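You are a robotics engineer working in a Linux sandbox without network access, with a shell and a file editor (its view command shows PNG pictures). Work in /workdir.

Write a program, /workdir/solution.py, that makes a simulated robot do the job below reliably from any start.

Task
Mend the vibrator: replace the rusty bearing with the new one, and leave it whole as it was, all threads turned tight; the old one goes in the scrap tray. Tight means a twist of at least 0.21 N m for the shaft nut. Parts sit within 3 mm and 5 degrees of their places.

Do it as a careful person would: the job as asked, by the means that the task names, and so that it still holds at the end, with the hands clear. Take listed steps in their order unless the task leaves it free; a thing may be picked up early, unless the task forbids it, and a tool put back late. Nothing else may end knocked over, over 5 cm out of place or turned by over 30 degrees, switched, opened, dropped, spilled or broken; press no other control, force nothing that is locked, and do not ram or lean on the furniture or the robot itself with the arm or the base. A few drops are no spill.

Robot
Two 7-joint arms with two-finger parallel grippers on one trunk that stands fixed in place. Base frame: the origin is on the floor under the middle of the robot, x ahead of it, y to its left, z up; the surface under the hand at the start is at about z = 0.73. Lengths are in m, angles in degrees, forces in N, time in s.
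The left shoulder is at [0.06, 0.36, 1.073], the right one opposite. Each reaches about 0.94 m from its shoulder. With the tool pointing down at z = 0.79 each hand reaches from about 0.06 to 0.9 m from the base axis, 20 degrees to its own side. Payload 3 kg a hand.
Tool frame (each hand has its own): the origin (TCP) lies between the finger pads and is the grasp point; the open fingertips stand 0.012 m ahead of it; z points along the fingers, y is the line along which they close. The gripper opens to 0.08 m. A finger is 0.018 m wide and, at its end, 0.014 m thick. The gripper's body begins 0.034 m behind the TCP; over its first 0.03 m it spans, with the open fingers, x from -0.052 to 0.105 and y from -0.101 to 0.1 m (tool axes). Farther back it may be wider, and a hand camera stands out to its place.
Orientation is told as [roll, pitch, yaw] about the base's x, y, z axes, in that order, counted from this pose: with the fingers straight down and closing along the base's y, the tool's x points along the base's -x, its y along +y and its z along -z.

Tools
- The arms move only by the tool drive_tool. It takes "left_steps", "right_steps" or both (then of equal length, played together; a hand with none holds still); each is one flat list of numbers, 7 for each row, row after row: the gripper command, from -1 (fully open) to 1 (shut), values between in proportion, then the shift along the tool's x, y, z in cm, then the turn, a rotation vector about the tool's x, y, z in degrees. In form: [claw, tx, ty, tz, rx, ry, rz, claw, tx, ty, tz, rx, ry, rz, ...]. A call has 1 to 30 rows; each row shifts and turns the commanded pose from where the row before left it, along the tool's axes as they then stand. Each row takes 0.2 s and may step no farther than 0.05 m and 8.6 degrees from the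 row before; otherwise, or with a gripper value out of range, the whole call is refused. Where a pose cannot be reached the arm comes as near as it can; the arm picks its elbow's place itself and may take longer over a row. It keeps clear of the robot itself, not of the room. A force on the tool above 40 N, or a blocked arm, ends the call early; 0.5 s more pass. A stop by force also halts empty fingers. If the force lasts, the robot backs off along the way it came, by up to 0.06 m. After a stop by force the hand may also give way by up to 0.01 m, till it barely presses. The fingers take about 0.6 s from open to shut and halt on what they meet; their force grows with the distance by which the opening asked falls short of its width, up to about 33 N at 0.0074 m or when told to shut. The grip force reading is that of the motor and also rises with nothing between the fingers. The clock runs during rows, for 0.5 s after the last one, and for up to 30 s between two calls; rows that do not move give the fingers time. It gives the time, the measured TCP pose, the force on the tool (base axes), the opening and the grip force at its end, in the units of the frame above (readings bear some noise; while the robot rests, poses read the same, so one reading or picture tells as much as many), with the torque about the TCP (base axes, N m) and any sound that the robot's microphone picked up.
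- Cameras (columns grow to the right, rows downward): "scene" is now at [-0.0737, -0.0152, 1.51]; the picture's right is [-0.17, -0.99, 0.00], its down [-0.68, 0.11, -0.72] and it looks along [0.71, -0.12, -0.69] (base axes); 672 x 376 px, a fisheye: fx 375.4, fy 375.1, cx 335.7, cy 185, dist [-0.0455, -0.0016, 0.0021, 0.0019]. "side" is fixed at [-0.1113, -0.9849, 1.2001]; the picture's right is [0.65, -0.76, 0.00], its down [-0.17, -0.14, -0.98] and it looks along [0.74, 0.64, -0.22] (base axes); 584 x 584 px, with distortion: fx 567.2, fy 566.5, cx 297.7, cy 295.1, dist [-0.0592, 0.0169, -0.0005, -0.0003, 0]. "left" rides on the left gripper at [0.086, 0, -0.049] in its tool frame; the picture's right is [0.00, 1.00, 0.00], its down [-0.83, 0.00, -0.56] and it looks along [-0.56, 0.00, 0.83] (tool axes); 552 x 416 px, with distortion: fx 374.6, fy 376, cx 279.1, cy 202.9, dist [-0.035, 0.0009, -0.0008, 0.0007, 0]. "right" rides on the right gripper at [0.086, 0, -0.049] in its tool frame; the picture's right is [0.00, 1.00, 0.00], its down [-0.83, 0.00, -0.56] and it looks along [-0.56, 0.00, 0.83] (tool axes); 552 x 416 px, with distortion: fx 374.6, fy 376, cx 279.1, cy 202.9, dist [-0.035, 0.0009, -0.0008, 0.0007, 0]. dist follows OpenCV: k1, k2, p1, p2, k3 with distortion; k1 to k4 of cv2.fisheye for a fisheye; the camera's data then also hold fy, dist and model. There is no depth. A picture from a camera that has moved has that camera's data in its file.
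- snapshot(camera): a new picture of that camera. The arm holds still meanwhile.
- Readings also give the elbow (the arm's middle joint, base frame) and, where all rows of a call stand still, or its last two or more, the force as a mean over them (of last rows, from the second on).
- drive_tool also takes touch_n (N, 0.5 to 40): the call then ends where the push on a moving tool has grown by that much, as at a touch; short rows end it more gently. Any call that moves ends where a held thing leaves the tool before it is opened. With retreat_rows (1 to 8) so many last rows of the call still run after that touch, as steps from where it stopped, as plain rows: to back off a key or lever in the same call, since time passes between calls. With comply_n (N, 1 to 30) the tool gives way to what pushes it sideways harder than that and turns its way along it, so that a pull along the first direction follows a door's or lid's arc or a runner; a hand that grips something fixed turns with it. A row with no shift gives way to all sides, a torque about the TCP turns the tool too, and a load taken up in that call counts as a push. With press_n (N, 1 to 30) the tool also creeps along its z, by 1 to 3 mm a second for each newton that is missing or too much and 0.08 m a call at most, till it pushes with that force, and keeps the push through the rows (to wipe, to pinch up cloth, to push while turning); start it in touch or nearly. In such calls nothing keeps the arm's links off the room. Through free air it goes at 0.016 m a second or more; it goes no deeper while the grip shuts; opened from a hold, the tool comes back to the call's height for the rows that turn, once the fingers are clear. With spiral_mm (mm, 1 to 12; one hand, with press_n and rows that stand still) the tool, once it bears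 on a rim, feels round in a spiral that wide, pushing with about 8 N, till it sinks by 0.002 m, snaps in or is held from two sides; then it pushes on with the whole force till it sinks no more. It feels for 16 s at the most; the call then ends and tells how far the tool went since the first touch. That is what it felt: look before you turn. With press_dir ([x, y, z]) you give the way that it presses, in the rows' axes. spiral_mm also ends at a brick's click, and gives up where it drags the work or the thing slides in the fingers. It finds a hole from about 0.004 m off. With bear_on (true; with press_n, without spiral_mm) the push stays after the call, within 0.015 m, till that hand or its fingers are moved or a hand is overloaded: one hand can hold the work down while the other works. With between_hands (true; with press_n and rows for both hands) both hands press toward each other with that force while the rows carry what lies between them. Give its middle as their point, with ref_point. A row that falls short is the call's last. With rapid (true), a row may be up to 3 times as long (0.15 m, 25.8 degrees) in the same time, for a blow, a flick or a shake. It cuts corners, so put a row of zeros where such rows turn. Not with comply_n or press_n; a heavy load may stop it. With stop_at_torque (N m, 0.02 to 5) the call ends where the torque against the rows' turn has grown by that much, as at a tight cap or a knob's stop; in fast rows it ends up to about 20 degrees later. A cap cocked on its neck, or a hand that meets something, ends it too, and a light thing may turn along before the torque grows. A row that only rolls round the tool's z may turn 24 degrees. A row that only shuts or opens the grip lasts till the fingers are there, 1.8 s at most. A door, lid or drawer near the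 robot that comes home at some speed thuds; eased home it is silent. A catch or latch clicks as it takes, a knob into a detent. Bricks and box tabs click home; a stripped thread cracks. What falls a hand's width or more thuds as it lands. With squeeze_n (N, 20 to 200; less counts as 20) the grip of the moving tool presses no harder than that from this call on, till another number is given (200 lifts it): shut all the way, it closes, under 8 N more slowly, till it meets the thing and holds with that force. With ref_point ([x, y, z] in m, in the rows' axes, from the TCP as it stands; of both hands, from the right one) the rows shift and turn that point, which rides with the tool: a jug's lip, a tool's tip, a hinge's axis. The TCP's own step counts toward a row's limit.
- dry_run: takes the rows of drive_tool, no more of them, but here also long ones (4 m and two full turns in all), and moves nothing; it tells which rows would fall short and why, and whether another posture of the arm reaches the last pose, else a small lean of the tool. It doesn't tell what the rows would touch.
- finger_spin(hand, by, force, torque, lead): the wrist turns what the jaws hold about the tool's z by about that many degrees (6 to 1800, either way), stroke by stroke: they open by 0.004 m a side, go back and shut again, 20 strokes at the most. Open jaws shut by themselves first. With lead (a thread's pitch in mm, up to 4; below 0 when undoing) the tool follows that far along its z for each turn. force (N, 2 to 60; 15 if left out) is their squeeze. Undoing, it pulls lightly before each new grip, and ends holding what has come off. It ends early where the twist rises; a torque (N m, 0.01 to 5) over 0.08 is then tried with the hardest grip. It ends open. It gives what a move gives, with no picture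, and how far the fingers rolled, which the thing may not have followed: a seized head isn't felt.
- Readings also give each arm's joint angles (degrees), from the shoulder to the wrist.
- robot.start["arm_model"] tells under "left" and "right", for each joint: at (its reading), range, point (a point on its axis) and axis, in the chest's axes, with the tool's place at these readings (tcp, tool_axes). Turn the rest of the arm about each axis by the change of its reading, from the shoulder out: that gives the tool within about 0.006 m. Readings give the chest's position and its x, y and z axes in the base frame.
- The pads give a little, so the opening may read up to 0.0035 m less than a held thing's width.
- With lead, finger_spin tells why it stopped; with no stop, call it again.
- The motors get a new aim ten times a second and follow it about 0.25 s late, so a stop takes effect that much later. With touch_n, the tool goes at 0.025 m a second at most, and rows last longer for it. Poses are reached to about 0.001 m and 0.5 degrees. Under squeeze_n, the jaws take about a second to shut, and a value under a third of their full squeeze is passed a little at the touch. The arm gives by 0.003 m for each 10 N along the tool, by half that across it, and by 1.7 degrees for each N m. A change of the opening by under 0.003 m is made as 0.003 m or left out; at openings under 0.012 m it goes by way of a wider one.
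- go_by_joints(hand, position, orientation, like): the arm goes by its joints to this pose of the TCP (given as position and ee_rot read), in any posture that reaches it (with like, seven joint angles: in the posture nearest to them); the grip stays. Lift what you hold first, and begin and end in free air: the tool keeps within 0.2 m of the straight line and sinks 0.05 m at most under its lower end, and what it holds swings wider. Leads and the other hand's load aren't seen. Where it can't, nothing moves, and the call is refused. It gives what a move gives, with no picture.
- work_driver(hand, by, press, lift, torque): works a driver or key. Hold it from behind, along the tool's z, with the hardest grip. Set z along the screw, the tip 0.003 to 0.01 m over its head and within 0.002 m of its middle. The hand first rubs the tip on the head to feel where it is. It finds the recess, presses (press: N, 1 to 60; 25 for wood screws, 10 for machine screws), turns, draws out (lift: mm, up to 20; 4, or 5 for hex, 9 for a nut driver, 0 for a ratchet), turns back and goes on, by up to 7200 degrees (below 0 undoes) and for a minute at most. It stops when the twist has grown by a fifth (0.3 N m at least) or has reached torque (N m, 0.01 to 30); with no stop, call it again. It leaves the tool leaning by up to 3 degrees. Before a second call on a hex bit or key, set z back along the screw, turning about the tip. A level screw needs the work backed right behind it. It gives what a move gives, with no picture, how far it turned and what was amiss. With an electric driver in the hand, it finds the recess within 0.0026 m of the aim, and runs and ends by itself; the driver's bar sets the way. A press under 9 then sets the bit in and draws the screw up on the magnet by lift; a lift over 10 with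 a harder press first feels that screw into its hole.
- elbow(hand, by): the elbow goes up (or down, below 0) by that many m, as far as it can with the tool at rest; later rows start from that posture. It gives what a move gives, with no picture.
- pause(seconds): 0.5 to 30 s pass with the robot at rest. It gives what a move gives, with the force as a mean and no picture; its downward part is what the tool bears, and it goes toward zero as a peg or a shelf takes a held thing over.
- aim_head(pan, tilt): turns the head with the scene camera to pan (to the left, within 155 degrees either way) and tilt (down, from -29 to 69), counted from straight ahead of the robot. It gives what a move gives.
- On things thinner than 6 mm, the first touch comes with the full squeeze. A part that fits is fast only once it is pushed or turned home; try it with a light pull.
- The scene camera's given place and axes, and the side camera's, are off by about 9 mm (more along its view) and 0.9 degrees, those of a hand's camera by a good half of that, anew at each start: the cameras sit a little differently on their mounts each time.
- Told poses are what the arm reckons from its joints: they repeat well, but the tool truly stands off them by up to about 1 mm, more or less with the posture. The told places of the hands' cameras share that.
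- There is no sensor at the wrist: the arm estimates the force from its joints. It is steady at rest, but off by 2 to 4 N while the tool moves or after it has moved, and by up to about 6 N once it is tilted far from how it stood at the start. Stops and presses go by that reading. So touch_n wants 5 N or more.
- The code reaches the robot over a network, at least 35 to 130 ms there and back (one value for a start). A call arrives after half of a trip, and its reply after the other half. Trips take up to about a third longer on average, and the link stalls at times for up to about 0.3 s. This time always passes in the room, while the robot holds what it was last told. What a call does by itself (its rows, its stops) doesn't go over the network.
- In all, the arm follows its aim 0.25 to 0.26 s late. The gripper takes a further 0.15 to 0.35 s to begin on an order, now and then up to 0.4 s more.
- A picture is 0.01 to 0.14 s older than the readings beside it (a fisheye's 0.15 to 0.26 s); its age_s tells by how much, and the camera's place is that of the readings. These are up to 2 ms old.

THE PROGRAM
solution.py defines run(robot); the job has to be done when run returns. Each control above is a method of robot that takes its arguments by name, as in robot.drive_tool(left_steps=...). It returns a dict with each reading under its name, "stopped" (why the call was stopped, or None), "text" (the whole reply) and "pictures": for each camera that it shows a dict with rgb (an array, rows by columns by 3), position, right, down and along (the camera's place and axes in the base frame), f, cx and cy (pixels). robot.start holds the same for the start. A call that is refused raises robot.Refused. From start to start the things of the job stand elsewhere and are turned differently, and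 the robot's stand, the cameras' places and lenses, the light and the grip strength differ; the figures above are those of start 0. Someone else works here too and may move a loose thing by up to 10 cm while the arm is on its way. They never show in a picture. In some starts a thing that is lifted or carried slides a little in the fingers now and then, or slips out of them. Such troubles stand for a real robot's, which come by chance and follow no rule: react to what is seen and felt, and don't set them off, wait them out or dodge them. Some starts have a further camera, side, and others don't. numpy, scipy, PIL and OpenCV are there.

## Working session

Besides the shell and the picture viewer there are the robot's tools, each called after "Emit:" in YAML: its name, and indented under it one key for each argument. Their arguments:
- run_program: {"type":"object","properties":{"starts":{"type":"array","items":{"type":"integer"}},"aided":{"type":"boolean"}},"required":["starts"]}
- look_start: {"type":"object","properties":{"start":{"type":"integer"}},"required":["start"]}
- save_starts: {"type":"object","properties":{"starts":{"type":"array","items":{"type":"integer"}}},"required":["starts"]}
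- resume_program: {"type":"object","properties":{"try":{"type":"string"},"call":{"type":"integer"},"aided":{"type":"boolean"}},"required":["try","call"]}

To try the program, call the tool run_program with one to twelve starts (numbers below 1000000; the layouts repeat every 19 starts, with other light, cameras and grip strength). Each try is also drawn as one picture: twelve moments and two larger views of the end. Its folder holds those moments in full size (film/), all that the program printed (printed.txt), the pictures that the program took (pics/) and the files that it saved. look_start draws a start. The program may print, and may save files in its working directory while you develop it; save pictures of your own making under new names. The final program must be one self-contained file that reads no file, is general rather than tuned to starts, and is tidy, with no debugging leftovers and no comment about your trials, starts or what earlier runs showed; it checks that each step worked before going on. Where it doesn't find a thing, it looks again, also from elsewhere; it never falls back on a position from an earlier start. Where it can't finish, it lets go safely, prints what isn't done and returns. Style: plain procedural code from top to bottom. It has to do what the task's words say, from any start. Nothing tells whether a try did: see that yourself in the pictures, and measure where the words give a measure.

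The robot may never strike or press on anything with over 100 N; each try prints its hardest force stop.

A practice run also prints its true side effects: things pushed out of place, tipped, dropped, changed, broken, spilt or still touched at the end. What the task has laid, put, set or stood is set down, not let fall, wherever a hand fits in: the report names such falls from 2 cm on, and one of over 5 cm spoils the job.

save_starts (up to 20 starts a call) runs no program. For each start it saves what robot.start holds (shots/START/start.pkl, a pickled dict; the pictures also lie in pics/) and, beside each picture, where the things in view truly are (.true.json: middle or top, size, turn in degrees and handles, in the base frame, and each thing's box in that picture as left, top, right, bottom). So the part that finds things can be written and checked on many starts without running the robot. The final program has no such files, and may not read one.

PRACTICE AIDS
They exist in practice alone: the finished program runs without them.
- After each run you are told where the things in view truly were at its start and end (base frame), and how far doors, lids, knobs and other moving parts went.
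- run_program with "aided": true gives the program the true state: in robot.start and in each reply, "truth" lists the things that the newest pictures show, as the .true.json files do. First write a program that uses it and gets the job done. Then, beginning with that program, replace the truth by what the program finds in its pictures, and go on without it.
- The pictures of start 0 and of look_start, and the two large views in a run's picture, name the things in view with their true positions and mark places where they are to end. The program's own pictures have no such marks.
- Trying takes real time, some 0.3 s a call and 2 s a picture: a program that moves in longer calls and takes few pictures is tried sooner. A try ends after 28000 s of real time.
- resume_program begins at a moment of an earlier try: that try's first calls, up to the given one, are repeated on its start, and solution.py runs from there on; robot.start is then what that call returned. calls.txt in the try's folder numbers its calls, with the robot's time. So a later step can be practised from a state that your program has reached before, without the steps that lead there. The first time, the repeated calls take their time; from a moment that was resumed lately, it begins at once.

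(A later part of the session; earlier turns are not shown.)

```bash
cd /workdir && cat src/a_vision.py
```

```text
"""Replace the rusty bearing of the vibrator motor and put the motor together again.

Lengths are in m and angles in degrees, in the base frame. A part's pose is (p, R): p lies on the
axis of its bore, in its underside. A tool's yaw is counted on through whole turns, so that the
wrist is never wound past its stops. S holds all that is known about the robot and the parts.
"""
import re
from itertools import product

import cv2
import numpy as np
from scipy.optimize import least_squares
from scipy.spatial.transform import Rotation

S = {}
TABLE = 0.73
UP = np.array([0.0, 0.0, 1.0])


# ---------------------------------------------------------------- geometry and part models

def turn(vector):
    return Rotation.from_rotvec(vector, degrees=True).as_matrix()


def level(yaw):
    return turn([0, 0, yaw])


def tool_axes(yaw, pitch):
    return level(yaw) @ turn([0, pitch, 0]) @ np.diag([-1.0, 1.0, -1.0])


def yaw_of(R):
    return np.degrees(np.arctan2(R[1, 0] - R[0, 1], R[0, 0] + R[1, 1]))


def tilt_of(R):
    return np.degrees(np.arccos(np.clip(R[2, 2], -1, 1)))


def leaning(R):
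    """The yaw toward which the underside of a tilted part faces."""
    return np.degrees(np.arctan2(-R[1, 2], -R[0, 2]))


def wrap(angle, period=360):
    return (angle + period / 2) % period - period / 2


def circle(radius, x=0.0, corners=64, start=0.0):
    a = np.radians(start) + np.arange(corners) * 2 * np.pi / corners
    return np.c_[x + radius * np.cos(a), radius * np.sin(a)]


def box(length, width):
    return np.array([[1, 1], [-1, 1], [-1, -1], [1, -1]]) * [length / 2, width / 2]


def hull(*outlines):
    return cv2.convexHull(np.vstack(outlines).astype(np.float32))[:, 0].astype(float)


def along_outline(outline, z, spacing):
    """Evenly spaced points of a closed outline at height z, and their tangents."""
    closed = np.vstack([outline, outline[:1]])
    side = np.diff(closed, axis=0)
    ends = np.r_[0, np.cumsum(np.linalg.norm(side, axis=1))]
    count = max(12, int(ends[-1] / spacing))
    s = (np.arange(count) + 0.5) * ends[-1] / count
    i = np.searchsorted(ends, s) - 1
    tangent = side[i] / np.diff(ends)[i, None]
    points = closed[i] + tangent * (s - ends[i])[:, None]
    return np.c_[points, np.full(count, z)], np.c_[tangent, np.zeros(count)]


def model(layers, period, hue, toppled):
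    """A part made of layers (outline, from z, to z); a layer that goes down is a hole.

    period is the turn after which the part looks the same (0: round) and hue its range of hues.
    toppled lists the other ways in which it can lie, as a tip and a turn about its own axis.
    """
    radius = max(np.linalg.norm(outline, axis=1).max() for outline, _, _ in layers)
    cell = radius / 100
    heights, floors = np.zeros((2, 205, 205), np.float32)
    edges = []
    for outline, z0, z1 in layers:
        inside = cv2.fillPoly(np.zeros_like(heights), [np.round((outline / cell + 102) * 16).astype(np.int32)],
                              1, shift=4) > 0
        floors[inside & (heights == 0)] = z0
        heights[inside] = z1
        edges += [along_outline(outline, z, radius / 20) for z in {z0, z1}]
    rows, columns = 8 * np.array(np.nonzero(heights[::8, ::8]))
    points, spots = np.vstack([e[0] for e in edges]), (np.c_[columns, rows] - 102) * cell
    top, floor = (np.c_[spots, z[rows, columns]][::len(spots) // 40] for z in (heights, floors))
    return dict(radius=radius, height=float(heights.max()), heights=heights, floors=floors, period=period, hue=hue,
                solids=[layer for layer in layers if layer[2] > layer[1]], body=np.vstack([points[::3], top, floor]),
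                core=floor + (top - floor) * np.resize([0.9, 0.2, 0.6], (len(top), 1)),
                points=points, tangents=np.vstack([e[1] for e in edges]),
                toppled=[turn([0, tip, 0]) @ level(spin) for tip, spin in toppled])


def edges_of(name, pose, eye):
    """Points and tangents of a part's rims, and of the lines along which its flanks turn from the eye."""
    part, (p, R) = PARTS[name], pose
    points, tangents = [part['points']], [part['tangents']]
    for outline, z0, z1 in part['solids']:
        rays, sides = outline - ((eye - p) @ R)[:2], np.roll(outline, -1, 0) - outline
        facing = rays[:, 0] * sides[:, 1] > rays[:, 1] * sides[:, 0]
        heights = np.arange(z0, z1, part['radius'] / 20)[1:]
        for corner in outline[facing != np.roll(facing, 1)]:
            points.append(np.c_[np.tile(corner, (len(heights), 1)), heights])
            tangents.append(np.tile(UP, (len(heights), 1)))
    return p + np.vstack(points) @ R.T, np.vstack(tangents) @ R.T


HALF_MOON = hull(circle(0.038)[circle(0.038)[:, 0] > -1e-6], circle(0.015))
WEIGHT = model([(HALF_MOON, 0, 0.012), (box(0.0122, 0.0122), 0.012, 0)], 360, (-20, 12), [(90, 0), (90, 157)])
BEARING = [(hull(circle(0.021), circle(0.009, 0.031), circle(0.009, -0.031)), 0, 0.008),
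           (circle(0.0039, 0.031), 0.008, 0), (circle(0.0039, -0.031), 0.008, 0),
           (circle(0.020), 0.008, 0.020), (circle(0.0165), 0.020, 0.020),
           (circle(0.0118), 0.020, 0.020), (circle(0.0085), 0.020, 0)]
PARTS = {
    'cover': model([(circle(0.0498), 0, 0.0907), (circle(0.0126), 0.0907, 0.1126)], 0, (32, 68),
                   [(90, 0), (150, 0), (180, 0)]),
    'nut': model([(circle(0.009), 0, 0.0054), (circle(0.015, corners=12), 0.0054, 0.0164),
                  (circle(0.00425), 0.0164, 0)], 30, (28, 68), [(180, 0), (90, 15), (42, 15)]),
    'upper weight': WEIGHT,
    'lower weight': WEIGHT,
    'spacer': model([(circle(0.014), 0, 0.012), (circle(0.0085), 0.012, 0)], 0, None, [(90, 0), (27, 0)]),
    'old bearing': model(BEARING, 180, (8, 36), [(180, 0), (158, 0), (92, 67), (92, -67)]),
    'new bearing': model(BEARING, 180, (195, 245), [(180, 0), (158, 0), (92, 67), (92, -67)]),
    'tray': model([(hull(*[circle(0.01) + corner for corner in box(0.1395, 0.0995)]), 0.003, 0.0285)], 180,
                  (-20, 12), []),
    'shaft': model([(circle(0.008), 0, 0.056), (circle(0.004), 0.056, 0.074)], 0, None, []),
}


# ---------------------------------------------------------------- cameras

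def slab(*sections):
    return np.array([[x, y, z] for half, y0, y1, z in sections for x in (-half, half) for y in (y0, y1)])


FINGER = [slab((0.009, 0.0015, 0.0150, 0.0105), (0.009, 0.0015, 0.016, -0.010)),
          slab((0.0105, 0.008, 0.016, -0.005), (0.0115, 0.012, 0.038, -0.034))]


def told_pose(reading, hand):
    roll, pitch, yaw = reading[hand + '_ee_rot']
    axes = level(yaw) @ turn([0, pitch, 0]) @ turn([roll, 0, 0]) @ tool_axes(0, 0)
    return np.array(reading[hand + '_position'], float), axes


def compose(a, b):
    return a[0] + a[1] @ b[0], a[1] @ b[1]


def place(pose, points):
    return pose[0] + points @ pose[1].T


def inverse(pose):
    return -pose[1].T @ pose[0], pose[1].T


def make_view(picture, camera, reading):
    """A picture with its camera's place; that of a hand's camera follows from the tool and the mount."""
    view = dict(picture, camera=camera, image=picture['rgb'].astype(np.float32))
    view['free'] = np.ones(view['image'].shape[:2], np.float32)
    u, _, v = np.linalg.svd(np.array([view['right'], view['down'], view['along']]).T)
    view['eye'], view['axes'] = np.array(view['position'], float), u @ v
    if camera != 'scene':
        position, axes = view['tool'] = told_pose(reading, camera)
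        mount = S['mount'].setdefault(camera, compose(inverse(view['tool']), (view['eye'], view['axes'])))
        view['eye'], view['axes'] = compose(view['tool'], mount)
        for side in (-1, 1):
            for piece in FINGER:
                corners = (piece + [0, reading[camera + '_opening'] / 2, 0]) * [1, side, 1]
                outline = hull(project(view, position + corners @ axes.T))
                cv2.fillConvexPoly(view['free'], np.round(outline).astype(np.int32), 0)
    return view


def project(view, points):
    x, y, z = np.moveaxis((points - view['eye']) @ view['axes'], -1, 0)
    a, b = x / np.maximum(z, 1e-4), y / np.maximum(z, 1e-4)
    r2 = a * a + b * b + 1e-12
    if view['model'] == 'fisheye':
        angle = np.arctan(np.sqrt(r2))
        gain = angle * np.polyval([*view['dist'][::-1], 1], angle ** 2) / np.sqrt(r2)
        a, b = a * gain, b * gain
    else:
        k1, k2, p1, p2, k3 = view['dist']
        r2 = np.minimum(r2, 2)
        gain = np.polyval([k3, k2, k1, 1], r2)
        a, b = (a * gain + 2 * p1 * a * b + p2 * (r2 + 2 * a * a),
                b * gain + 2 * p2 * a * b + p1 * (r2 + 2 * b * b))
    return np.stack([view['f'] * a + view['cx'], view['fy'] * b + view['cy']], -1)


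def sample(image, pixels):
    return cv2.remap(image, np.clip(pixels, -9, 9999).astype(np.float32), None, cv2.INTER_LINEAR)


def from_above(view, corner, cell, shape, z):
    """The picture laid onto the plane at height z (rows along x), and where it shows that plane."""
    x, y = np.meshgrid(corner[0] + np.arange(shape[0]) * cell, corner[1] + np.arange(shape[1]) * cell,
                       indexing='ij')
    pixels = project(view, np.stack([x, y, np.full(x.shape, z)], -1))
    return sample(view['image'], pixels), sample(view['free'], pixels) > 0.999


def has_hue(image, camera, hues):
    """Where an image shows a clear colour in this range, with the grey table taken as white."""
    hsv = cv2.cvtColor(image / S['white'][camera], cv2.COLOR_RGB2HSV)
    return ((hsv[..., 0] - hues[0]) % 360 < hues[1] - hues[0]) & (hsv[..., 1] > 0.24) & (hsv[..., 2] > 0.12)


def hidden(points, eye, name, pose):
    """Which points the part at this pose hides from the eye."""
    part = PARTS[name]
    start, goal = (points - pose[0]) @ pose[1], (eye - pose[0]) @ pose[1]
    way = (goal - start) / np.linalg.norm(goal - start, axis=1, keepdims=True)
    steps = np.geomspace(0.05 * part['radius'], 2 * (part['radius'] + part['height']), 50)
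    ray = start[:, None] + way[:, None] * steps[:, None]
    cells = ray[..., :2] * 100 / part['radius'] + 102
    top, floor = sample(part['heights'], cells), sample(part['floors'], cells)
    body = sample((part['heights'] > 0).astype(np.float32), cells) > 0.99
    return (body & (ray[..., 2] < top - 0.0003) & (ray[..., 2] > floor + 0.0001)).any(1)


def table_matches(views, centre):
    """Pairs of rays, each in its camera's axes, that two views cast onto the same spot of the table."""
    cell, size, half, slack = 0.0008, 420, 22, 36
    corner = centre[:2] - cell * size / 2
    maps = []
    for view in views:
        image, seen = from_above(view, corner, cell, (size, size), TABLE)
        grey = np.log(image.mean(2) + 5)
        grain = (cv2.GaussianBlur(grey, (0, 0), 1.2) - cv2.GaussianBlur(grey, (0, 0), 6))
        seen = cv2.erode(seen.astype(np.uint8), np.ones((15, 15)))
        maps.append((np.clip(grain, -0.12, 0.12) * seen, cv2.erode(seen, np.ones((2 * half, 2 * half)))))
    pairs = []
    grid = range(half + slack, size - half - slack, 30)
    for i, j in zip(*np.triu_indices(len(views), 1)):
        for r, c in ((r, c) for r in grid for c in grid if maps[i][1][r, c] and maps[j][1][r, c]):
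            wide = half + slack
            alike = cv2.matchTemplate(maps[j][0][r - wide:r + wide + 1, c - wide:c + wide + 1],
                                      maps[i][0][r - half:r + half + 1, c - half:c + half + 1],
                                      cv2.TM_CCOEFF_NORMED)
            a, b = np.unravel_index(alike.argmax(), alike.shape)
            if alike[a, b] < 0.65 or min(a, b) == 0 or max(a, b) == 2 * slack:
                continue
            shift = [k - slack + (v[2] - v[0]) / (4 * v[1] - 2 * v[0] - 2 * v[2] + 1e-9)
                     for k, v in ((a, alike[a - 1:a + 2, b]), (b, alike[a, b - 1:b + 2]))]
            spots = [np.r_[corner + (np.array([r, c]) + s) * cell, TABLE] for s in (0, shift)]
            pairs.append([np.r_[k, (spot - views[k]['eye']) @ views[k]['axes']] for k, spot in zip((i, j), spots)])
    return np.array(pairs).reshape(-1, 2, 4)


def fit_mount(hand, views, centre):
    """Set the camera's mount so that the table's grain agrees in all views; returns the misfit.

    The unknowns are the mount, the table's height and, in the last round, how far each tool stood off its told pose.
    """
    told = S['mount'][hand]
    places, axes = (np.array([view['tool'][k] for view in views]) for k in (0, 1))
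    spread = np.r_[5, 5, 8, 0.5, 0.5, 0.5, 0.1, np.tile(np.repeat([0.15, 0.05], 3), len(views))]
    x = np.zeros(len(spread))

    def mount(x):
        return compose(told, (x[:3] / 1000, turn(x[3:6])))

    def misfit(x, pairs, play):
        index, off = pairs[..., 0].astype(int), play * x[7:].reshape(-1, 6)
        (offset, turned), tools = mount(x), turn(off[:, 3:]) @ axes
        eye = (places + off[:, :3] / 1000 + tools @ offset)[index]
        ray = np.einsum('npab,npb->npa', (tools @ turned)[index], pairs[..., 1:])
        spot = eye + ray * (TABLE + x[6] / 1000 - eye[..., 2:]) / ray[..., 2:]
        return np.r_[(spot[:, 0] - spot[:, 1])[:, :2].ravel() * 1000, 0.3 * x / spread]

    for play in (0, 0, 1):
        pairs = table_matches(views, centre)
        if len(pairs) < 60:
            return np.inf
        solved = least_squares(misfit, x, loss='cauchy', f_scale=0.6, args=(pairs, play))
        x = solved.x
        for view in views:
            view['eye'], view['axes'] = compose(view['tool'], mount(x))
    S['mount'][hand] = mount(x)
    return float(np.median(np.abs(solved.fun[:-len(x)]))) / 1000


# ---------------------------------------------------------------- finding parts in a picture

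def guesses(view, name, centre, reach, rest=np.eye(3)):
    """The likeliest poses of a part within reach of centre, by its colour and edges; rest tells how it lies."""
    part, eye = PARTS[name], view['eye']
    heights = part['body'] @ rest[2]
    plane, origin = centre[2] + np.ptp(heights) * 0.7, centre - UP * heights.min() * (tilt_of(rest) > 0)
    cell = max(part['radius'] / 40, min(eye[2] - plane, 0.9) / 300, 0.0008)
    half = reach + 1.5 * max(part['radius'], part['height']) + 0.02
    corner, size = centre[:2] - half, int(2 * half / cell)
    image, seen = from_above(view, corner, cell, (size, size), plane)
    image = cv2.GaussianBlur(image, (0, 0), 0.7)
    slope = np.gradient(image, axis=0) + 1j * np.gradient(image, axis=1)
    edge = (slope ** 2).sum(2) / ((np.abs(slope) ** 2).sum(2) + 80)
    edge *= cv2.erode(seen.astype(np.uint8), np.ones((7, 7)))
    edge = cv2.GaussianBlur(edge.real, (0, 0), 1) + 1j * cv2.GaussianBlur(edge.imag, (0, 0), 1)
    paint = has_hue(image, view['camera'], part['hue']) & seen if part['hue'] else seen

    def look_up(grid, places, points):
        gain = (eye[2] - plane) / (eye[2] - origin[2] - points[:, 2])
        index = [np.clip((((places[:, k, None] + points[:, k] - eye[k]) * gain + eye[k] - corner[k]) / cell
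                          + 0.5).astype(int), 0, size - 1) for k in (0, 1)]
        return grid[index[0], index[1]]

    steps = np.arange(-reach, reach + cell, 1.5 * cell)
    places = np.stack(np.meshgrid(steps, steps), -1).reshape(-1, 2)
    places = centre[:2] + places[np.linalg.norm(places, axis=1) <= reach + cell]
    around = np.vstack([part['core'][::4] @ (level(yaw) @ rest).T for yaw in range(0, 360, 90)])
    places = places[look_up(paint, places, around).mean(1) > 0.15]
    best, best_yaw = np.full(len(places), -1.0), np.zeros(len(places))
    for yaw in np.arange(0, (part['period'] or 1) if abs(rest[2, 2]) > 0.99 else 360, 6):
        R = level(yaw) @ rest
        points, tangents = (values[::3] for values in edges_of(name, (origin, R), eye))
        shown = ~hidden(points, eye, name, (origin, R))
        course = ((tangents + (eye - points) * tangents[:, 2:] / (points - eye)[:, 2:]) @ [1, 1j, 0])[shown]
        score = -(look_up(edge, places, points[shown] - origin) @ np.exp(-2j * np.angle(course))).real / shown.sum()
        score += 0.3 * look_up(paint, places, part['core'] @ R.T).mean(1)
        best_yaw[score > best] = yaw
        best = np.maximum(best, score)
    found = []
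    while len(found) < 4 and len(best) and best.max() > 0:
        i = best.argmax()
        found.append(((np.r_[places[i], origin[2]], level(best_yaw[i]) @ rest), best[i]))
        best[np.linalg.norm(places - places[i], axis=1) < 0.3 * part['radius']] = 0
    return found


def edges_near(view, name, pose, pivot, others):
    """The picture's edges on either side of each edge point that the part shows at this pose.

    Returns their strengths and offsets (px), how each point moves across its edge as the part
    shifts and turns about pivot, and the offset that still counts as a match.
    """
    points, tangents = edges_of(name, pose, view['eye'])
    shown = ~np.any([hidden(points, view['eye'], *thing) for thing in [(name, pose), *others]], axis=0)
    pixels = project(view, points)
    tangent = project(view, points + 1e-4 * tangents) - pixels
    tangent /= np.linalg.norm(tangent, axis=1, keepdims=True) + 1e-12
    normal = tangent[:, ::-1] * [1, -1]
    shown &= sample(view['free'], pixels[:, None] + normal[:, None] * [[-3], [0], [3]]).min(1) > 0.999
    if shown.sum() < 25:
        return None
    points, pixels, tangent, normal = points[shown], pixels[shown], tangent[shown], normal[shown]
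    offsets = np.arange(-16, 16.1, 0.5)
    line = pixels[:, None] + normal[:, None] * offsets[:, None]

    def strength(way, other_way):
        step = sum(sample(view['image'], line + (k * other_way + way)[:, None])
                   - sample(view['image'], line + (k * other_way - way)[:, None]) for k in (-1, 0, 1))
        return np.linalg.norm(step, axis=2) / 3

    edge = np.maximum(strength(normal, tangent) - strength(tangent, normal), 0)
    edge *= sample(cv2.erode(view['free'], np.ones((5, 5))), line) > 0.999
    peak, where = np.zeros_like(edge), np.tile(offsets, (len(edge), 1))
    inner, before, after = edge[:, 1:-1], edge[:, :-2], edge[:, 2:]
    peak[:, 1:-1] = ((inner > before) & (inner >= after)) * inner ** 2 / (inner ** 2 + 15 ** 2)
    where[:, 1:-1] += 0.25 * np.clip((after - before) / np.maximum(2 * inner - before - after, 1e-6), -1, 1)
    motions = [*np.eye(3), *(np.cross(axis, points - pivot) for axis in np.eye(3))]
    slopes = np.stack([((project(view, points + 1e-5 * m) - pixels) * normal).sum(1) / 1e-5 for m in motions], 1)
    tolerance = np.maximum(1.2, 0.0004 * view['f'] / np.linalg.norm(points - view['eye'], axis=1))
    return peak, where, slopes, tolerance[:, None]


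def fit(views, name, pose, leeway, others=(), blur=3.0):
    """Pull a part's edges onto those of the pictures; others are the things that may hide it.

    leeway tells how far the pose may be off: shifts (mm) and turns along the base's axes.
    Returns the pose and how well the edges agree, from 0 to 1; of several views, in the second best.
    """
    part, (p, R) = PARTS[name], pose
    unit = np.array(leeway, float) * np.repeat([0.001, np.pi / 180], 3)
    moved, middle = np.zeros(6), UP * part['height'] * 0.7
    for width in (blur, blur / 2, 1.0, 0.8):
        pivot = p + R @ middle
        found = [edges for view in views if (edges := edges_near(view, name, (p, R), pivot, others))]
        if len(found) < min(len(views), 2):
            return (p, R), 0.0
        peak, where, slopes, _ = (np.vstack(values) for values in zip(*found))
        slopes, step = slopes * unit, np.zeros(6)
        for _ in range(8):
            pull = peak * np.exp(-0.5 * ((where - (slopes @ step)[:, None]) / width) ** 2)
            trust = pull.sum(1) / (pull.sum(1) + 0.2)
            target = (pull * where).sum(1) / (pull.sum(1) + 1e-9)
            weighted = slopes.T * trust / (4 * width ** 2)
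            step = np.linalg.solve(weighted @ slopes + np.eye(6), weighted @ target - moved)
        moved += step
        R = turn(np.degrees(step[3:] * unit[3:])) @ R
        p = pivot + step[:3] * unit[:3] - R @ middle
    agreement = [(peak * np.exp(-0.5 * ((where - (slopes @ (step * unit))[:, None]) / tolerance) ** 2)).max(1).sum()
                 / max(len(peak), 0.3 * len(part['points'])) for peak, where, slopes, tolerance in found]
    return (p, R), float(sorted(agreement)[-2:][0])
```

```bash
cd /workdir && sed -n 320,578p src/c_job.py
```

```text
                return hand, yaw, pitch
    return None


def holds(hand, width):
    return abs(S['now'][hand + '_opening'] - width) < 0.005 and S['now'][hand + '_gripper_force'] > 10


def close_on(hand, name):
    """Grip hard. A weight is held off its bore, so the fingers must stop short of the shaft if it slips out."""
    jaws(hand, GRIP[name][1] - 0.016 if 'weight' in name and upright(name) else 0)
    S['width'] = GRIP[name][1] if upright(name) else max(S['now'][hand + '_opening'], 0.012)
    if not holds(hand, S['width']):
        raise RuntimeError(f'the fingers missed the {name}')
    S['held'] = {name: (hand, compose(inverse(tool(hand)), S['at'][name]))}


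def held_pose(name):
    hand, held = S['held'][name]
    return compose(tool(hand), held)


def let_go(hand, name):
    S['at'][name] = held_pose(name)
    S['held'] = {}
    jaws(hand, open_width(name))


def check_hold(hand, name):
    """Measure how the part lies in the fingers now; returns whether the picture tells."""
    if not holds(hand, S['width']):
        raise RuntimeError(f'the {name} has left the fingers')
    views = [look(hand)]
    p, R = held_pose(name)
    pose, quality = fit(views, name, (p, R), [1.5, 1.5, 1, 0.5, 0.5, 3])
    position, axes = tool(hand)
    starts = [(p, R)]
    if quality < SURE_FIT:
        starts += [(position + turn(a * axes[:, 1]) @ (p - position) + axes @ [x, 0, z], turn(a * axes[:, 1]) @ R)
                   for a in (0, -10, 10) for x in (0, -0.005, 0.005) for z in (0, 0.005, 0.01, 0.015)]
    slid, slid_quality = max((fit(views, name, start, [3, 3, 3, 5, 5, 5], blur=6) for start in starts),
                             key=lambda result: result[1])
    if slid_quality > quality + 0.07:
        pose, quality = slid, slid_quality
    if quality < (0.33 if name == 'nut' else GOOD_FIT):
        return False
    S['held'] = {name: (hand, compose(inverse(tool(hand)), pose))}
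    return True


def reach_down(hand, name, z):
    """Lower the open fingers round a part. A touch is tried again harder, since the reading may be off."""
    slack = 0.002 if name in S['stack'] else 0.006
    if all(feel(hand, z, force, 0.004) and tool(hand)[0][2] > z + slack for force in (8, 12)):
        raise RuntimeError(f'the fingers met something above the {name}')


def pick_up(name, hand, yaw, pitch):
    """Take a part off the table; returns False where it lies otherwise than thought and needs another grip."""
    use(hand)
    S['claw'][hand] = claw_for(open_width(name))
    p, R = S['at'][name]
    travel(hand, raised(grip_pose(name, (p, R), yaw, pitch), 0.06))
    pose = see(look(hand), name, np.r_[p[:2], lowest(name, (p, R))], 0.12)
    if pose is None:
        raise RuntimeError(f'the {name} is no longer where it was')
    turned = min(wrap(grip_yaws(name) - yaw), key=abs, default=90)
    if np.linalg.norm(pose[0] - p) > 0.012 or abs(turned) > 15 or tilt_of(R.T @ pose[1]) > 20:
        return False
    goal = grip_pose(name, pose, yaw + turned, pitch)
    settle(hand, raised(goal, 0.03))
    reach_down(hand, name, goal[0][2])
    close_on(hand, name)
    return True


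def lower_onto(hand, name, z, sure):
    """Lower the held part till it stands on a surface at height z, and let go; sure: its hold is known."""
    rest = z + tool(hand)[0][2] - lowest(name, held_pose(name))
    for force in (7, 11):
        if not feel(hand, rest - (0.014 if sure else 0.035), force, 0.0012):
            raise RuntimeError(f'nothing bears the {name}')
        if tool(hand)[0][2] < rest + 0.003:
            break
    if sure and tool(hand)[0][2] > rest + 0.012:
        row, column = cells(tool(hand)[0])
        S['bare'][max(row - 20, 0):row + 20, column - 20:column + 20] = False
        raise RuntimeError(f'something lies under the {name}')
    (p, axes), R = S['aim'][hand], held_pose(name)[1]
    if name == 'new bearing' and tilt_of(R) > 50:
        # It stands on the tip of its flange: bear on that, and draw it over toward its underside.
        for draw in (0.006, 0.018):
            move(hand, (p + level(leaning(R)) @ [draw, 0, -0.007], axes), 0.002, touch_n=35)
    let_go(hand, name)
    move(hand, raised(S['aim'][hand], 0.06))


def table_goal(hand, name):
    """A tool pose that stands the held part on a free place, upright and turned as on the motor if the arm can.

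    The bearings, and whatever the other arm brings, go where both arms reach.
    """
    held, room = S['held'][name][1], terrain(name, 0.03)
    R, period = righted(hand, name, held, S['aim'][hand][1]), PARTS[name]['period']
    both = 'bearing' in name or hand != S['main']
    wish = [-0.23, 0, 0] if both else [-0.18, -0.36, 0] if name == 'cover' else [-0.25, -0.17, 0]
    wish = on_axis(0) + np.multiply(wish, [1, SIDE[S['main']], 1])
    by = wrap(yaw_of(S['home'][name][1]) - yaw_of(R), period) if period > 90 and tilt_of(R) < 35 else 0
    for by, space in product((by, by - np.sign(by) * period, by / 2, 0, 45, -45, 90, -90, 135, -135, 180), (1, 0.75)):
        spots = [spot for spot in free_spots(name, wish, space)
                 if not both or all(np.linalg.norm((spot - shoulder(arm))[:2]) < 0.7 for arm in SIDE)]
        for spot in spots[:80]:
            goal = compose(standing(name, spot, level(by) @ R), inverse(held))
            if in_reach(hand, goal, 0.03) and clearance(hand, goal, open_width(name), room) > -0.0025:
                return goal
    raise RuntimeError(f'there is no place for the {name}')


def set_down(name):
    """Stand the held part on the table, and see how it lies then."""
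    hand = S['held'][name][0]
    for _ in range(3):
        travel(hand, table_goal(hand, name))
        before = held_pose(name)
        sure = check_hold(hand, name)
        if tilt_of(before[1].T @ held_pose(name)[1]) < 4:
            break
    lower_onto(hand, name, TABLE, sure)
    p, R = S['at'][name]
    if tilt_of(R) > 20 or not see(look(hand), name, np.r_[p[:2], TABLE], 0.12) or not upright(name):
        locate(name)


def fingertips_over(name, point, way):
    """Bring shut fingertips over a point from which they can go this way; returns the hand, if there is one."""
    room = terrain(name, 0.004)
    for pitch, hand, change in product(PITCHES, main_first(), sorted(range(-135, 136, 15), key=abs)):
        axes = tool_axes(mid_yaw(hand, point) + change, pitch)
        poses = [(point + way * share, axes) for share in (0, 0.5, 1)]
        if all(in_reach(hand, pose) and clearance(hand, pose, 0, room) > -0.002 for pose in poses):
            S['claw'][use(hand)] = 0.95
            travel(hand, raised(poses[0], 0.02))
            return hand
    return None


def sweep(hand, name, way):
    """Move a part this way with the fingertips, and see how it lies then."""
    move(hand, (S['aim'][hand][0] + way, S['aim'][hand][1]), 0.005, touch_n=25)
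    move(hand, raised(S['aim'][hand], 0.06))
    S['at'][name] = S['at'][name][0] + way, S['at'][name][1]
    locate(name)


def tip_over(name):
    """Push the cover, which stands mouth up, on the way that it leans till it falls on its side."""
    p, R = S['at'][name]
    for change in (0, 30, -30, 60, -60):
        ahead = level(leaning(R) + change)[:, 0]
        start, way = np.r_[p[:2], TABLE + 0.112] - 0.085 * ahead, 0.097 * ahead + 0.028 * UP
        if hand := fingertips_over(name, start, way):
            feel(hand, start[2])
            return sweep(hand, name, way)
    raise LookupError(f'no hand can get at the {name}')


def drag_clear(name):
    """Make room round a part that no grip fits: draw it along under the fingertips, or put the cover aside."""
    core, body = (place(S['at'][name], PARTS[name][points]) for points in ('core', 'body'))
    top = core.mean(0)
    aside = np.linalg.norm((body - top)[:, :2], axis=1)
    top[2] = body[aside < max(0.018, aside.min() + 0.01), 2].max()
    rooms = [terrain(name, margin) for margin in (0.004, 0.02, 0.045)]

    def hindrance(way):
        swept = tuple(cells(np.vstack([body + way * share for share in (0.3, 0.6, 1)])).T)
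        return sum(np.mean(room[swept] > body[:, 2].min() + 0.004) for room in rooms) + 0.3 * way[0]

    for way in sorted((level(angle) @ [0.07, 0, 0] for angle in range(0, 360, 20)), key=hindrance)[:6]:
        if hand := fingertips_over(name, top + UP * 0.013, way):
            feel(hand, top[2] - 0.002)
            move(hand, raised(S['aim'][hand], -0.002), touch_n=15)
            return sweep(hand, name, way)
    if 'cover' in loose_things(name) and np.linalg.norm((S['at']['cover'][0] - top)[:2]) < 0.2:
        return persist(restage, 'cover')
    raise LookupError(f'no hand can get at the {name}')


def restage(name):
    """Move a part that lies awkwardly to a free place, where it stands upright."""
    for _ in range(8):
        if name in S['stack']:
            raise RuntimeError(f'the {name} is back on the shaft')
        grip = choose_grip(name, all_grips(name, main_first()))
        if name == 'cover' and tilt_of(S['at'][name][1]) > 130:
            tip_over(name)
        elif grip is None:
            drag_clear(name)
        elif pick_up(name, *grip):
            set_down(name)
            if upright(name) or name == 'old bearing':
                return
    raise LookupError(f'the {name} cannot be set upright')


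# ---------------------------------------------------------------- the nut

def rolls(hand, by, swing):
    count = int(abs(by) / swing - 0.01) + 1
    return [[S['claw'][hand], 0, 0, 0, 0, 0, -by / count]] * count


def grip_nut(hand, yaw, lift):
    """Open, wind the wrist to this yaw, and take the nut that stands so far above its seat."""
    S['claw'][hand] = claw_for(0.04)
    drive(hand, still(hand) + rolls(hand, yaw - wrist_yaw(hand, S['aim'][hand]), 22.5) + still(hand))
    S['at']['nut'] = on_axis(SEAT['nut'] + lift), level(yaw)
    settle(hand, raised(grip_pose('nut', S['at']['nut'], yaw, 0), 0.0005))
    jaws(hand, 0)
    if not holds(hand, GRIP['nut'][1]):
        raise RuntimeError('the fingers missed the nut')


def stroke_ends(hand):
    """The ends of the wrist's stroke, with the nut's corners in the grooves of the pads at both."""
    low = mid_yaw(hand, S['axis']) - 135
    low += wrap(yaw_of(S['at']['nut'][1]) - low, 30)
    return low, low + 270


def unscrew(hand):
    """Turn the nut till a light pull lifts it off its thread."""
    low, high = stroke_ends(hand)
    lift = S['at']['nut'][0][2] - TABLE - SEAT['nut']
    for stroke in range(16):
        grip_nut(hand, low, min(lift, 0.007))
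        drive(hand, rolls(hand, high - low, 22.5 if stroke else 12) + still(hand, 2))
        lift += 0.00125 * (high - low) / 360
        if lift > 0.007:
            S['at']['nut'] = on_axis(SEAT['nut'] + 0.007), level(high)
            close_on(hand, 'nut')
            if not feel(hand, tool(hand)[0][2] + 0.008, 7, 0.002):
                return
            S['held'] = {}
    raise RuntimeError('the nut does not come off')


def tighten(hand):
    """Run the nut down, then turn it on in small steps till it bears well over the twist that is asked.

    The twist that the arm tells is noisy, so it is counted from that of the first five turns, in which the nut
    runs free. A moderate one counts only if the nut's corners begin to ride out of the grooves of the pads.
    """
    low, high = stroke_ends(hand)
    idle, seated = [], np.inf
    for stroke in range(14):
        grip_nut(hand, high, max(0.007 - 0.00094 * (stroke + 0.5), 0))
        borne = 0
        while (left := wrist_yaw(hand, S['aim'][hand]) - low) > 1:
```

```bash
cd /workdir && cat src/b_motion.py; cat src/z_debug.py
```

```text
# ---------------------------------------------------------------- room for the hands

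SIDE = {'right': 1, 'left': -1}
UPPER_ARM, LOWER_ARM = 0.3265, 0.3925
STUD_TOP = TABLE + 0.161
SEAT = {'cover': 0.080, 'nut': 0.143, 'upper weight': 0.131, 'lower weight': 0.119, 'spacer': 0.107,
        'old bearing': 0.087, 'new bearing': 0.087}
MAP_CORNER, MAP_CELL, MAP_SHAPE = np.array([0.1, -0.9]), 0.004, (300, 450)


def cells(points):
    index = np.round((points[..., :2] - MAP_CORNER) / MAP_CELL).astype(np.int32)
    return np.clip(index, 0, np.array(MAP_SHAPE, np.int32) - 1)


def grown(grid, by):
    size = 2 * round(by / MAP_CELL) + 1
    return cv2.dilate(grid, cv2.getStructuringElement(cv2.MORPH_ELLIPSE, (size, size)))


def loose_things(without):
    return {name: pose[0] for name, pose in S['at'].items() if name != without and name not in S['stack']}


def terrain(without, margin):
    """A map of the heights of the table and all on it but one part, grown sideways by margin."""
    top = np.maximum(S['leaflet'], TABLE)

    def add(outline, z, filled=True):
        layer, corners = np.zeros_like(top), [np.ascontiguousarray(cells(outline)[:, ::-1])]
        if filled:
            cv2.fillPoly(layer, corners, z)
        else:
            cv2.polylines(layer, corners, True, z, 2)
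        np.maximum(top, layer, out=top)

    bolts = [(circle(0.007) + corner, 0.016) for corner in box(0.13, 0.13)]
    motor = [(box(0.16, 0.16), 0.008), (circle(0.058), 0.08), (box(0.04, 0.052) + [0.06, 0], 0.06),
             (circle(0.046), 0.087), (circle(0.008), STUD_TOP - TABLE)]
    stack = [(circle(PARTS[name]['radius']), SEAT[name] + PARTS[name]['height'])
             for name in S['stack'] if name != without]
    for yaw in S['motor yaws']:
        for outline, height in motor + bolts + stack:
            add(S['axis'][:2] + outline @ level(yaw)[:2, :2].T, TABLE + height)
    for name in loose_things(without):
        points = place(S['at'][name], PARTS[name]['points'])
        add(hull(points[:, :2]), points[:, 2].max(), filled=name != 'tray')
    return grown(top, margin)


def block(xs, ys, zs):
    spans = [np.linspace(a, b, int(abs(b - a) / 0.012) + 2) for a, b in (xs, ys, zs)]
    return np.stack(np.meshgrid(*spans), -1).reshape(-1, 3)


HAND = np.vstack([block((-0.022, 0.022), (-0.102, 0.102), (-0.034, -0.045)),
                  block((-0.032, 0.032), (-0.102, 0.102), (-0.06, -0.1)),
                  block((-0.052, -0.03), (-0.03, 0.03), (-0.045, -0.075)),
                  block((0.03, 0.106), (-0.025, 0.025), (-0.034, -0.075)),
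                  block((-0.05, 0.05), (-0.05, 0.05), (-0.11, -0.16))])
JAW = np.vstack([block((-0.009, 0.009), (0, 0.014), (0.012, -0.01)),
                 block((-0.011, 0.011), (0.012, 0.036), (-0.028, -0.034))])
FOREARM = block((-0.2, 0.05), (-0.05, 0.05), (-0.075, -0.07))


def shoulder(hand):
    return np.array(S['now']['chest position']) + [0.06, -0.36 * SIDE[hand], 0]


def heading(hand, point):
    x, y = point[:2] - shoulder(hand)[:2]
    return np.degrees(np.arctan2(y, x))


def mid_yaw(hand, point):
    """The tool's yaw at this point with the wrist midway between its stops."""
    return heading(hand, point) + 45 * SIDE[hand]


def wrist_yaw(hand, pose):
    middle = mid_yaw(hand, pose[0])
    return middle + wrap(np.degrees(np.arctan2(-pose[1][0, 1], pose[1][1, 1])) - middle)


def lean(axes):
    return 180 - tilt_of(axes)


def wrist_centre(hand, pose):
    behind = pose[0] - 0.207 * pose[1][:, 2]
    inward = shoulder(hand) - behind
    inward -= pose[1][:, 2] * (inward @ pose[1][:, 2])
    return behind + 0.088 * inward / np.linalg.norm(inward)


def in_reach(hand, pose, spare=0.012):
    """Whether the arm gets here with so much length to spare, clear of the other arm and of the wrist's limits."""
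    wrist = wrist_centre(hand, pose)
    x, y, z = wrist - shoulder(hand)
    stretch = np.linalg.norm([x, y, z])
    from_other_arm = np.linalg.norm((pose[0] - shoulder(hand) * [1, -1, 1])[:2])
    if not 0.3 < stretch < UPPER_ARM + LOWER_ARM - spare or from_other_arm < 0.27:
        return False
    slope = np.arccos((stretch ** 2 + LOWER_ARM ** 2 - UPPER_ARM ** 2) / (2 * stretch * LOWER_ARM))
    forearm = level(heading(hand, wrist)) @ turn([0, np.degrees(slope - np.arcsin(z / stretch)) + 12, 0])
    _, aside, above = pose[1][:, 2] @ forearm
    twist = abs(wrist_yaw(hand, pose) - mid_yaw(hand, pose[0]))
    outward = pose[1][:2, 2] @ level(heading(hand, pose[0]))[:2, 0]
    return (lean(pose[1]) < 10 or abs(aside) - 0.7 * above > 0.15) and twist < 145 and outward > -0.25


def clearance(hand, pose, opening, room, load=np.zeros((0, 3))):
    """How far hand, forearm and load (points in the tool's frame) stay above the map room."""
    jaw = JAW + [0, opening / 2, 0]
    wrist = wrist_centre(hand, pose)
    points = np.vstack([place(pose, np.vstack([HAND + [0, 0, 0.004], jaw, jaw * [1, -1, 1], load])),
                        place((wrist, level(heading(hand, wrist))), FOREARM)])
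    return (points[:, 2] - room[tuple(cells(points).T)]).min()


def crowded(name, points):
    """Which of these points bring the part near some other loose thing."""
    return sum((np.linalg.norm(points[..., :2] - p[:2], axis=-1) < PARTS[name]['radius'] + PARTS[other]['radius'] + 0.03
                for other, p in loose_things(name).items()), np.zeros(points.shape[:-1])) > 0


def free_spots(name, wish, space):
    """Bare places with space around them for a hand; first those near wish that have a free way to the motor."""
    spots = np.argwhere(S['bare'][::5, ::5]) * 5 * MAP_CELL + MAP_CORNER
    others = [(S['axis'], 0.21)] + [(p, 0.2 if {name, other} & {'cover', 'tray'} else 0.115)
                                    for other, p in loose_things(name).items()]
    for point, gap in others:
        spots = spots[np.linalg.norm(spots - point[:2], axis=1) > gap * space]
    blocked = crowded(name, np.linspace(spots, S['axis'][:2], 20)).any(0)
    spots = spots[np.argsort(np.linalg.norm(spots - wish[:2], axis=1) + 0.12 * blocked)]
    return np.c_[spots, np.full(len(spots), TABLE)]


# ---------------------------------------------------------------- moving the arms

def call(control, **arguments):
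    try:
        reply = getattr(S['robot'], control)(**arguments)
    except S['robot'].Refused as refusal:
        raise RuntimeError(f'the robot refused {control}: {refusal}')
    S['now'].update(reply)
    return reply


def look(camera):
    return make_view(call('snapshot', camera=camera)['pictures'][camera], camera, S['now'])


def tool(hand):
    return told_pose(S['now'], hand)


def raised(pose, by):
    return pose[0] + UP * by, pose[1]


def at_height(pose, z):
    return raised(pose, z - pose[0][2])


def poses_between(hand, start, goal, step):
    """The way from one pose to another; where the tool's lean changes, it bows toward the shoulder."""
    yaw0, yaw1 = wrist_yaw(hand, start), wrist_yaw(hand, goal)
    rest = level(-yaw0) @ start[1]
    tip = Rotation.from_matrix(rest.T @ level(-yaw1) @ goal[1]).as_rotvec(degrees=True)
    inward = (shoulder(hand) - (start[0] + goal[0]) / 2) * [1, 1, 0]
    bow = np.clip(min(0.005 * (np.linalg.norm(tip) - 12), np.linalg.norm(inward) - 0.5), 0, None)
    count = int(max((np.linalg.norm(goal[0] - start[0]) + 3 * bow) / step,
                    (abs(yaw1 - yaw0) + np.linalg.norm(tip)) / 8)) + 1
    return [(start[0] + (goal[0] - start[0]) * t + inward / np.linalg.norm(inward) * bow * np.sin(np.pi * t),
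             level(yaw0 + (yaw1 - yaw0) * t) @ rest @ turn(tip * t)) for t in np.linspace(0, 1, count + 1)]


def rows_along(hand, poses):
    steps = [compose(inverse(a), b) for a, b in zip(poses, poses[1:])]
    return [[S['claw'][hand], *shift * 100, *Rotation.from_matrix(R).as_rotvec(degrees=True)]
            for shift, R in steps] + still(hand)


def still(hand, count=1):
    return [[S['claw'][hand], 0, 0, 0, 0, 0, 0]] * count


def drive(hand, rows, **options):
    """Play rows and keep track of the commanded pose. Returns whether an asked-for stop ended them."""
    for first in range(0, len(rows), 30):
        some = rows[first:first + 30]
        reply = call('drive_tool', **{hand + '_steps': [float(number) for row in some for number in row]}, **options)
        stopped = reply['stopped'] or ''
        last = re.search(r'row (\d+)', stopped)
        for row in some[:int(last[1]) - 1 if last else None]:
            S['aim'][hand] = compose(S['aim'][hand], (np.array(row[1:4]) / 100, turn(row[4:])))
        S['heard'] += re.findall(r'heard: (.*)', reply['text'])
        if "row's line" in stopped:
            S['aim'][hand] = tool(hand)[0], S['aim'][hand][1]
        elif stopped or 'out of reach' in reply['text']:
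            S['aim'][hand] = tool(hand)
        if 'asked' in stopped:
            return True
        if stopped:
            raise RuntimeError(stopped.split(';')[0])
        if np.linalg.norm(tool(hand)[0] - S['aim'][hand][0]) > 0.03:
            S['aim'][hand] = tool(hand)
    return False


def follow(hand, poses, **options):
    touched = drive(hand, rows_along(hand, poses), **options)
    if not options and np.linalg.norm(tool(hand)[0] - poses[-1][0]) > 0.01:
        raise RuntimeError(f'the {hand} arm fell short')
    return touched


def move(hand, goal, step=0.04, **options):
    return follow(hand, poses_between(hand, S['aim'][hand], goal, step), **options)


def settle(hand, goal):
    """Go to a pose, and take up what friction in the joints leaves of the way."""
    for attempt in range(3):
        p, R = tool(hand)
        askew = np.degrees(Rotation.from_matrix(R.T @ goal[1]).magnitude()) > 0.8
        if np.linalg.norm((goal[0] - p)[:2]) < 0.0005 and abs(goal[0][2] - p[2]) < 0.001 and not askew:
            break
        if attempt:
            S['aim'][hand] = goal[0] + 0.7 * (p - goal[0]), R if askew else goal[1]
        move(hand, goal)


def feel(hand, z, force=8, step=0.003):
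    """Go straight up or down to height z; returns whether something stopped the tool on the way."""
    return move(hand, at_height(S['aim'][hand], z), step, touch_n=force)


def travel(hand, goal):
    """Go over all that is in the way. A held part takes a low way clear of other things and ends above the goal."""
    start, opening = S['aim'][hand], 0.04 * (1 - S['claw'][hand])
    name = next((name for name in S['held'] if S['held'][name][0] == hand), None)
    if name:
        load = place(S['held'][name][1], PARTS[name]['body'])
        room, opening = terrain(name, 0.016) + 0.01, S['now'][hand + '_opening']
        room = np.maximum(room, TABLE + (0.038 if name == 'old bearing' else 0.018))
        aside = [level(-45 * SIDE[hand]) @ start[1]] if lean(start[1]) > 10 else []
        detours = [(S['axis'] + level(angle) @ [gap, 0, 0], axes) for axes in (start[1], goal[1], *aside)
                   for angle in range(90, 271, 18) for gap in (0.15, 0.19, 0.27)]
    else:
        load, room, detours = np.zeros((0, 3)), np.maximum(terrain(None, 0.03) + 0.02, TABLE + 0.125), []
    ways, step = [], 0.02 if name else 0.03
    for stops in [[]] + [[stop] for stop in detours if in_reach(hand, stop)]:
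        stops = [at_height(pose, TABLE + 0.1) for pose in [start, *stops, goal]]
        poses = [pose for a, b in zip(stops, stops[1:]) for pose in poses_between(hand, a, b, step)[:-1]] + stops[-1:]
        points = np.array([p for p, _ in poses])
        gone = np.r_[0, np.cumsum(np.linalg.norm(np.diff(points, axis=0), axis=1))]
        heights = np.array([pose[0][2] - clearance(hand, pose, opening, room, load) for pose in poses])
        heights[[0, -1]] = np.maximum(heights[[0, -1]], [start[0][2], goal[0][2]])
        heights = (heights - np.abs(gone - gone[:, None]) * np.sqrt((0.046 / step) ** 2 - 1)).max(1)
        way = [at_height(*pair) for pair in zip(poses, heights)]
        risk = (heights - TABLE) ** 2 + (0.006 * crowded(name, points) if name else 0)
        ways.append((np.hypot(np.diff(gone), np.diff(heights)) @ risk[1:]
                     + 0.002 * sum(not in_reach(hand, pose, 0.004) for pose in way), way))
    way = min(ways, key=lambda way: way[0])[1]
    ends = [way[-1]] if name else poses_between(hand, way[-1], goal, 0.04)
    follow(hand, poses_between(hand, start, way[0], 0.04) + way[1:] + ends[1:])


def claw_for(opening):
    return float(np.clip(1 - opening / 0.04, -1, 1))


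def jaws(hand, opening):
    S['claw'][hand] = claw_for(opening)
    drive(hand, still(hand, 2))


def wound_up(hand, limit):
    """Whether the elbow has wandered sideways by more than limit, or the wrist has flipped."""
    joints = S['now'][hand + '_joint angles']
    return abs(joints[2]) > limit or abs(joints[4]) > 135 or joints[5] < 0


def park(hand):
    """Take a hand out of the way; an arm that has wound itself up goes there by its joints."""
    point = shoulder(hand) + [0.36, -0.2 * SIDE[hand], 0.04]
    yaw = float(heading(hand, point))

    def parked():
        return np.linalg.norm(tool(hand)[0] - point) < 0.02

    if not parked() and not wound_up(hand, 55):
        try:
            travel(hand, (point, tool_axes(yaw, 0)))
        except RuntimeError as mishap:
            print(f'Trouble on the way aside: {mishap}.')
    if not parked() or wound_up(hand, 25):
        drive(hand, rows_along(hand, poses_between(hand, tool(hand), at_height(tool(hand), point[2]), 0.04)))
        call('go_by_joints', hand=hand, position=point.tolist(), orientation=[0, 0, yaw],
             like=[yaw * SIDE[hand], -25, 0, 138, 0, 67, 0])
        S['aim'][hand] = tool(hand)


# ---- development only
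import pickle, traceback, time as _time
np.set_printoptions(precision=4, suppress=True, linewidth=200)
_print = print; _OUT = open('trace.txt', 'w')
def print(*a, **k): _print(*a, file=_OUT, flush=True)
_LOG = []; _N = [0]; _T = {}
_call, _believe, _check_hold, _fit_mount, _run = call, believe, check_hold, fit_mount, run
def _fmt(pose): return f"{(pose[0] * 1000).round(1).tolist()} yaw {yaw_of(pose[1]):.1f} tilt {tilt_of(pose[1]):.1f}"
def _dump():
    pickle.dump(_LOG, open('log.pkl', 'wb'))
def call(control, **arguments):
    import sys
    r = _call(control, **arguments); _N[0] += 1
    fr = sys._getframe(1); names = []
    while fr and len(names) < 4:
        n = fr.f_code.co_name
        if n not in ('drive', 'inner', 'call'): names.append(n)
        fr = fr.f_back
    head = f"#{_N[0]} [{S['now']['time_s']:.0f}] {'<'.join(names)}"
    if control == 'drive_tool':
        h = 'left' if 'left_steps' in arguments else 'right'
        opt = {k: v for k, v in arguments.items() if 'steps' not in k}
        ex = [l for l in r['text'].split('\n') if not l.startswith(('time_s', 'left_', 'right_', 'chest', 'head pan', 'stop')) and 'joints allow' not in l]
        st = (r['stopped'] or '').replace('the commanded pose', '')[:150]
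        if 'changed by as much' in st: st = 'TOUCH ' + st[11:17]
        print(head, h[0], f"n={len(arguments[h + '_steps']) // 7}", opt or '', 'p', r[h + '_position'], 'e', r[h + '_ee_rot'], 'F', r[h + '_wrist_force'], 'Mz', r[h + '_moment'][2], 'o', r[h + '_opening'], 'g', r[h + '_gripper_force'], st, *ex)
    elif control == 'snapshot':
        c = arguments['camera']; print(head, 'PIC', c)
        _LOG.append(dict(n=_N[0], camera=c, now={k: v for k, v in S['now'].items() if k not in ('pictures', 'arm_model')}, picture={k: v for k, v in r['pictures'][c].items() if k != 'rgb'}, mount=dict(S['mount']), white=dict(S['white']), at=dict(S['at']), held=dict(S['held']), stack=list(S['stack']), axis=S.get('axis'), who=names, finds=[]))
        for t in r.get('truth') or []:
            if t['name'] == 'leaflet': continue
            cc = t.get('centre', t.get('top')); key = (t['name'], tuple(cc), t['yaw'], t.get('tilt'))
            if key not in _T: _T[key] = 1; print('        T', t['name'], cc, t['yaw'], t.get('tilt'))
    else: print(head, control, arguments if control != 'dry_run' else '', r['text'][-300:] if control in ('dry_run', 'finger_spin') else '')
    return r
def believe(name, fits, least):
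    out = _believe(name, fits, least); fits = sorted(fits, key=lambda r: -r[1]); far = []
    for p, q in fits:
        if all(np.linalg.norm(p[0] - o[0]) > 0.008 or tilt_of(p[1].T @ o[1]) > 20 for o, _ in far): far.append((p, q))
    print('      find', name, ' | '.join(f'{_fmt(p)} q {q:.2f}' for p, q in far[:2 if len(fits) > 6 else 1]), [round(q, 2) for _, q in far[1:5]], 'NONE' if out is None else '' if np.allclose(out[0], fits[0][0][0]) else 'TAKEN ' + _fmt(out))
    if _LOG: _LOG[-1]['finds'].append((name, fits, out))
    return out
def check_hold(hand, name):
    before = S['held'][name][1]; ok = _check_hold(hand, name); out = S['held'][name][1]; d = compose(inverse(before), out)
    print('      held', name, _fmt(compose(tool(hand), out)), '' if ok else 'UNCLEAR', 'change', _fmt(d)); return ok
def fit_mount(hand, views, centre):
    told = S['mount'][hand]; out = _fit_mount(hand, views, centre); d = compose(inverse(told), S['mount'][hand])
    print('      mount', hand, f'{out * 1000:.2f}', (d[0] * 1000).round(1), Rotation.from_matrix(d[1]).as_rotvec(degrees=True).round(2)); return out
_tighten, _weights_turned, _press_home, _glance = tighten, weights_turned, press_home, glance
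def tighten(hand):
    _tighten(hand); print('TIGHT', S['now'][hand + '_opening'], S['now'][hand + '_moment'][2], S['now'][hand + '_gripper_force'])
def weights_turned():
    out = _weights_turned(); print('WEIGHT', out.round(1), [t['yaw'] for t in S['now'].get('truth') or [] if 'moon' in t['name']]); return out
def press_home(hand, z):
    _press_home(hand, z); print('COVER', S['heard'])
def glance():
    before = dict(S['at']); _glance()
    for k in before:
        if before[k] is not S['at'][k]: print('MOVED', k, before[k][0].round(3), S['at'][k][0].round(3))
_put_on = put_on
def put_on(name):
    _put_on(name); print('HOME', name, ((S['at'][name][0] - S['home'][name][0]) * 1000).round(1))
def _trace(name):
    f = globals()[name]
    def inner(*a, **k):
        print('==', name, [x for x in a if isinstance(x, (str, int, float, np.floating))])
        return f(*a, **k)
    inner.__name__ = name
    globals()[name] = inner
for _n in ('take_off', 'put_on', 'scrap', 'restage', 'locate', 'pick_up', 'set_down', 'make_safe', 'search', 'drag_clear', 'tip_over', 'true_up'): _trace(_n)
def run(robot):
    try: _run(robot)
    except Exception: print(traceback.format_exc()[-700:])
    finally:
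        _dump(); pickle.dump({k: v for k, v in S.items() if k not in ('robot', 'now')}, open('state.pkl', 'wb'))
        print('END', S['now']['time_s'], 'calls', _N[0], 'pics', len(_LOG), 'cpu', round(_time.process_time()))
def _resume(robot, run):
    S.update(pickle.load(open(f'/workdir/runs/{run}/state.pkl', 'rb'))); S['robot'] = robot; S['now'] = dict(robot.start); S['aim'] = {h: tool(h) for h in SIDE}
    S['claw'] = {h: 1 if S['now'][h + '_gripper_force'] > 10 else claw_for(S['now'][h + '_opening']) for h in SIDE}
```

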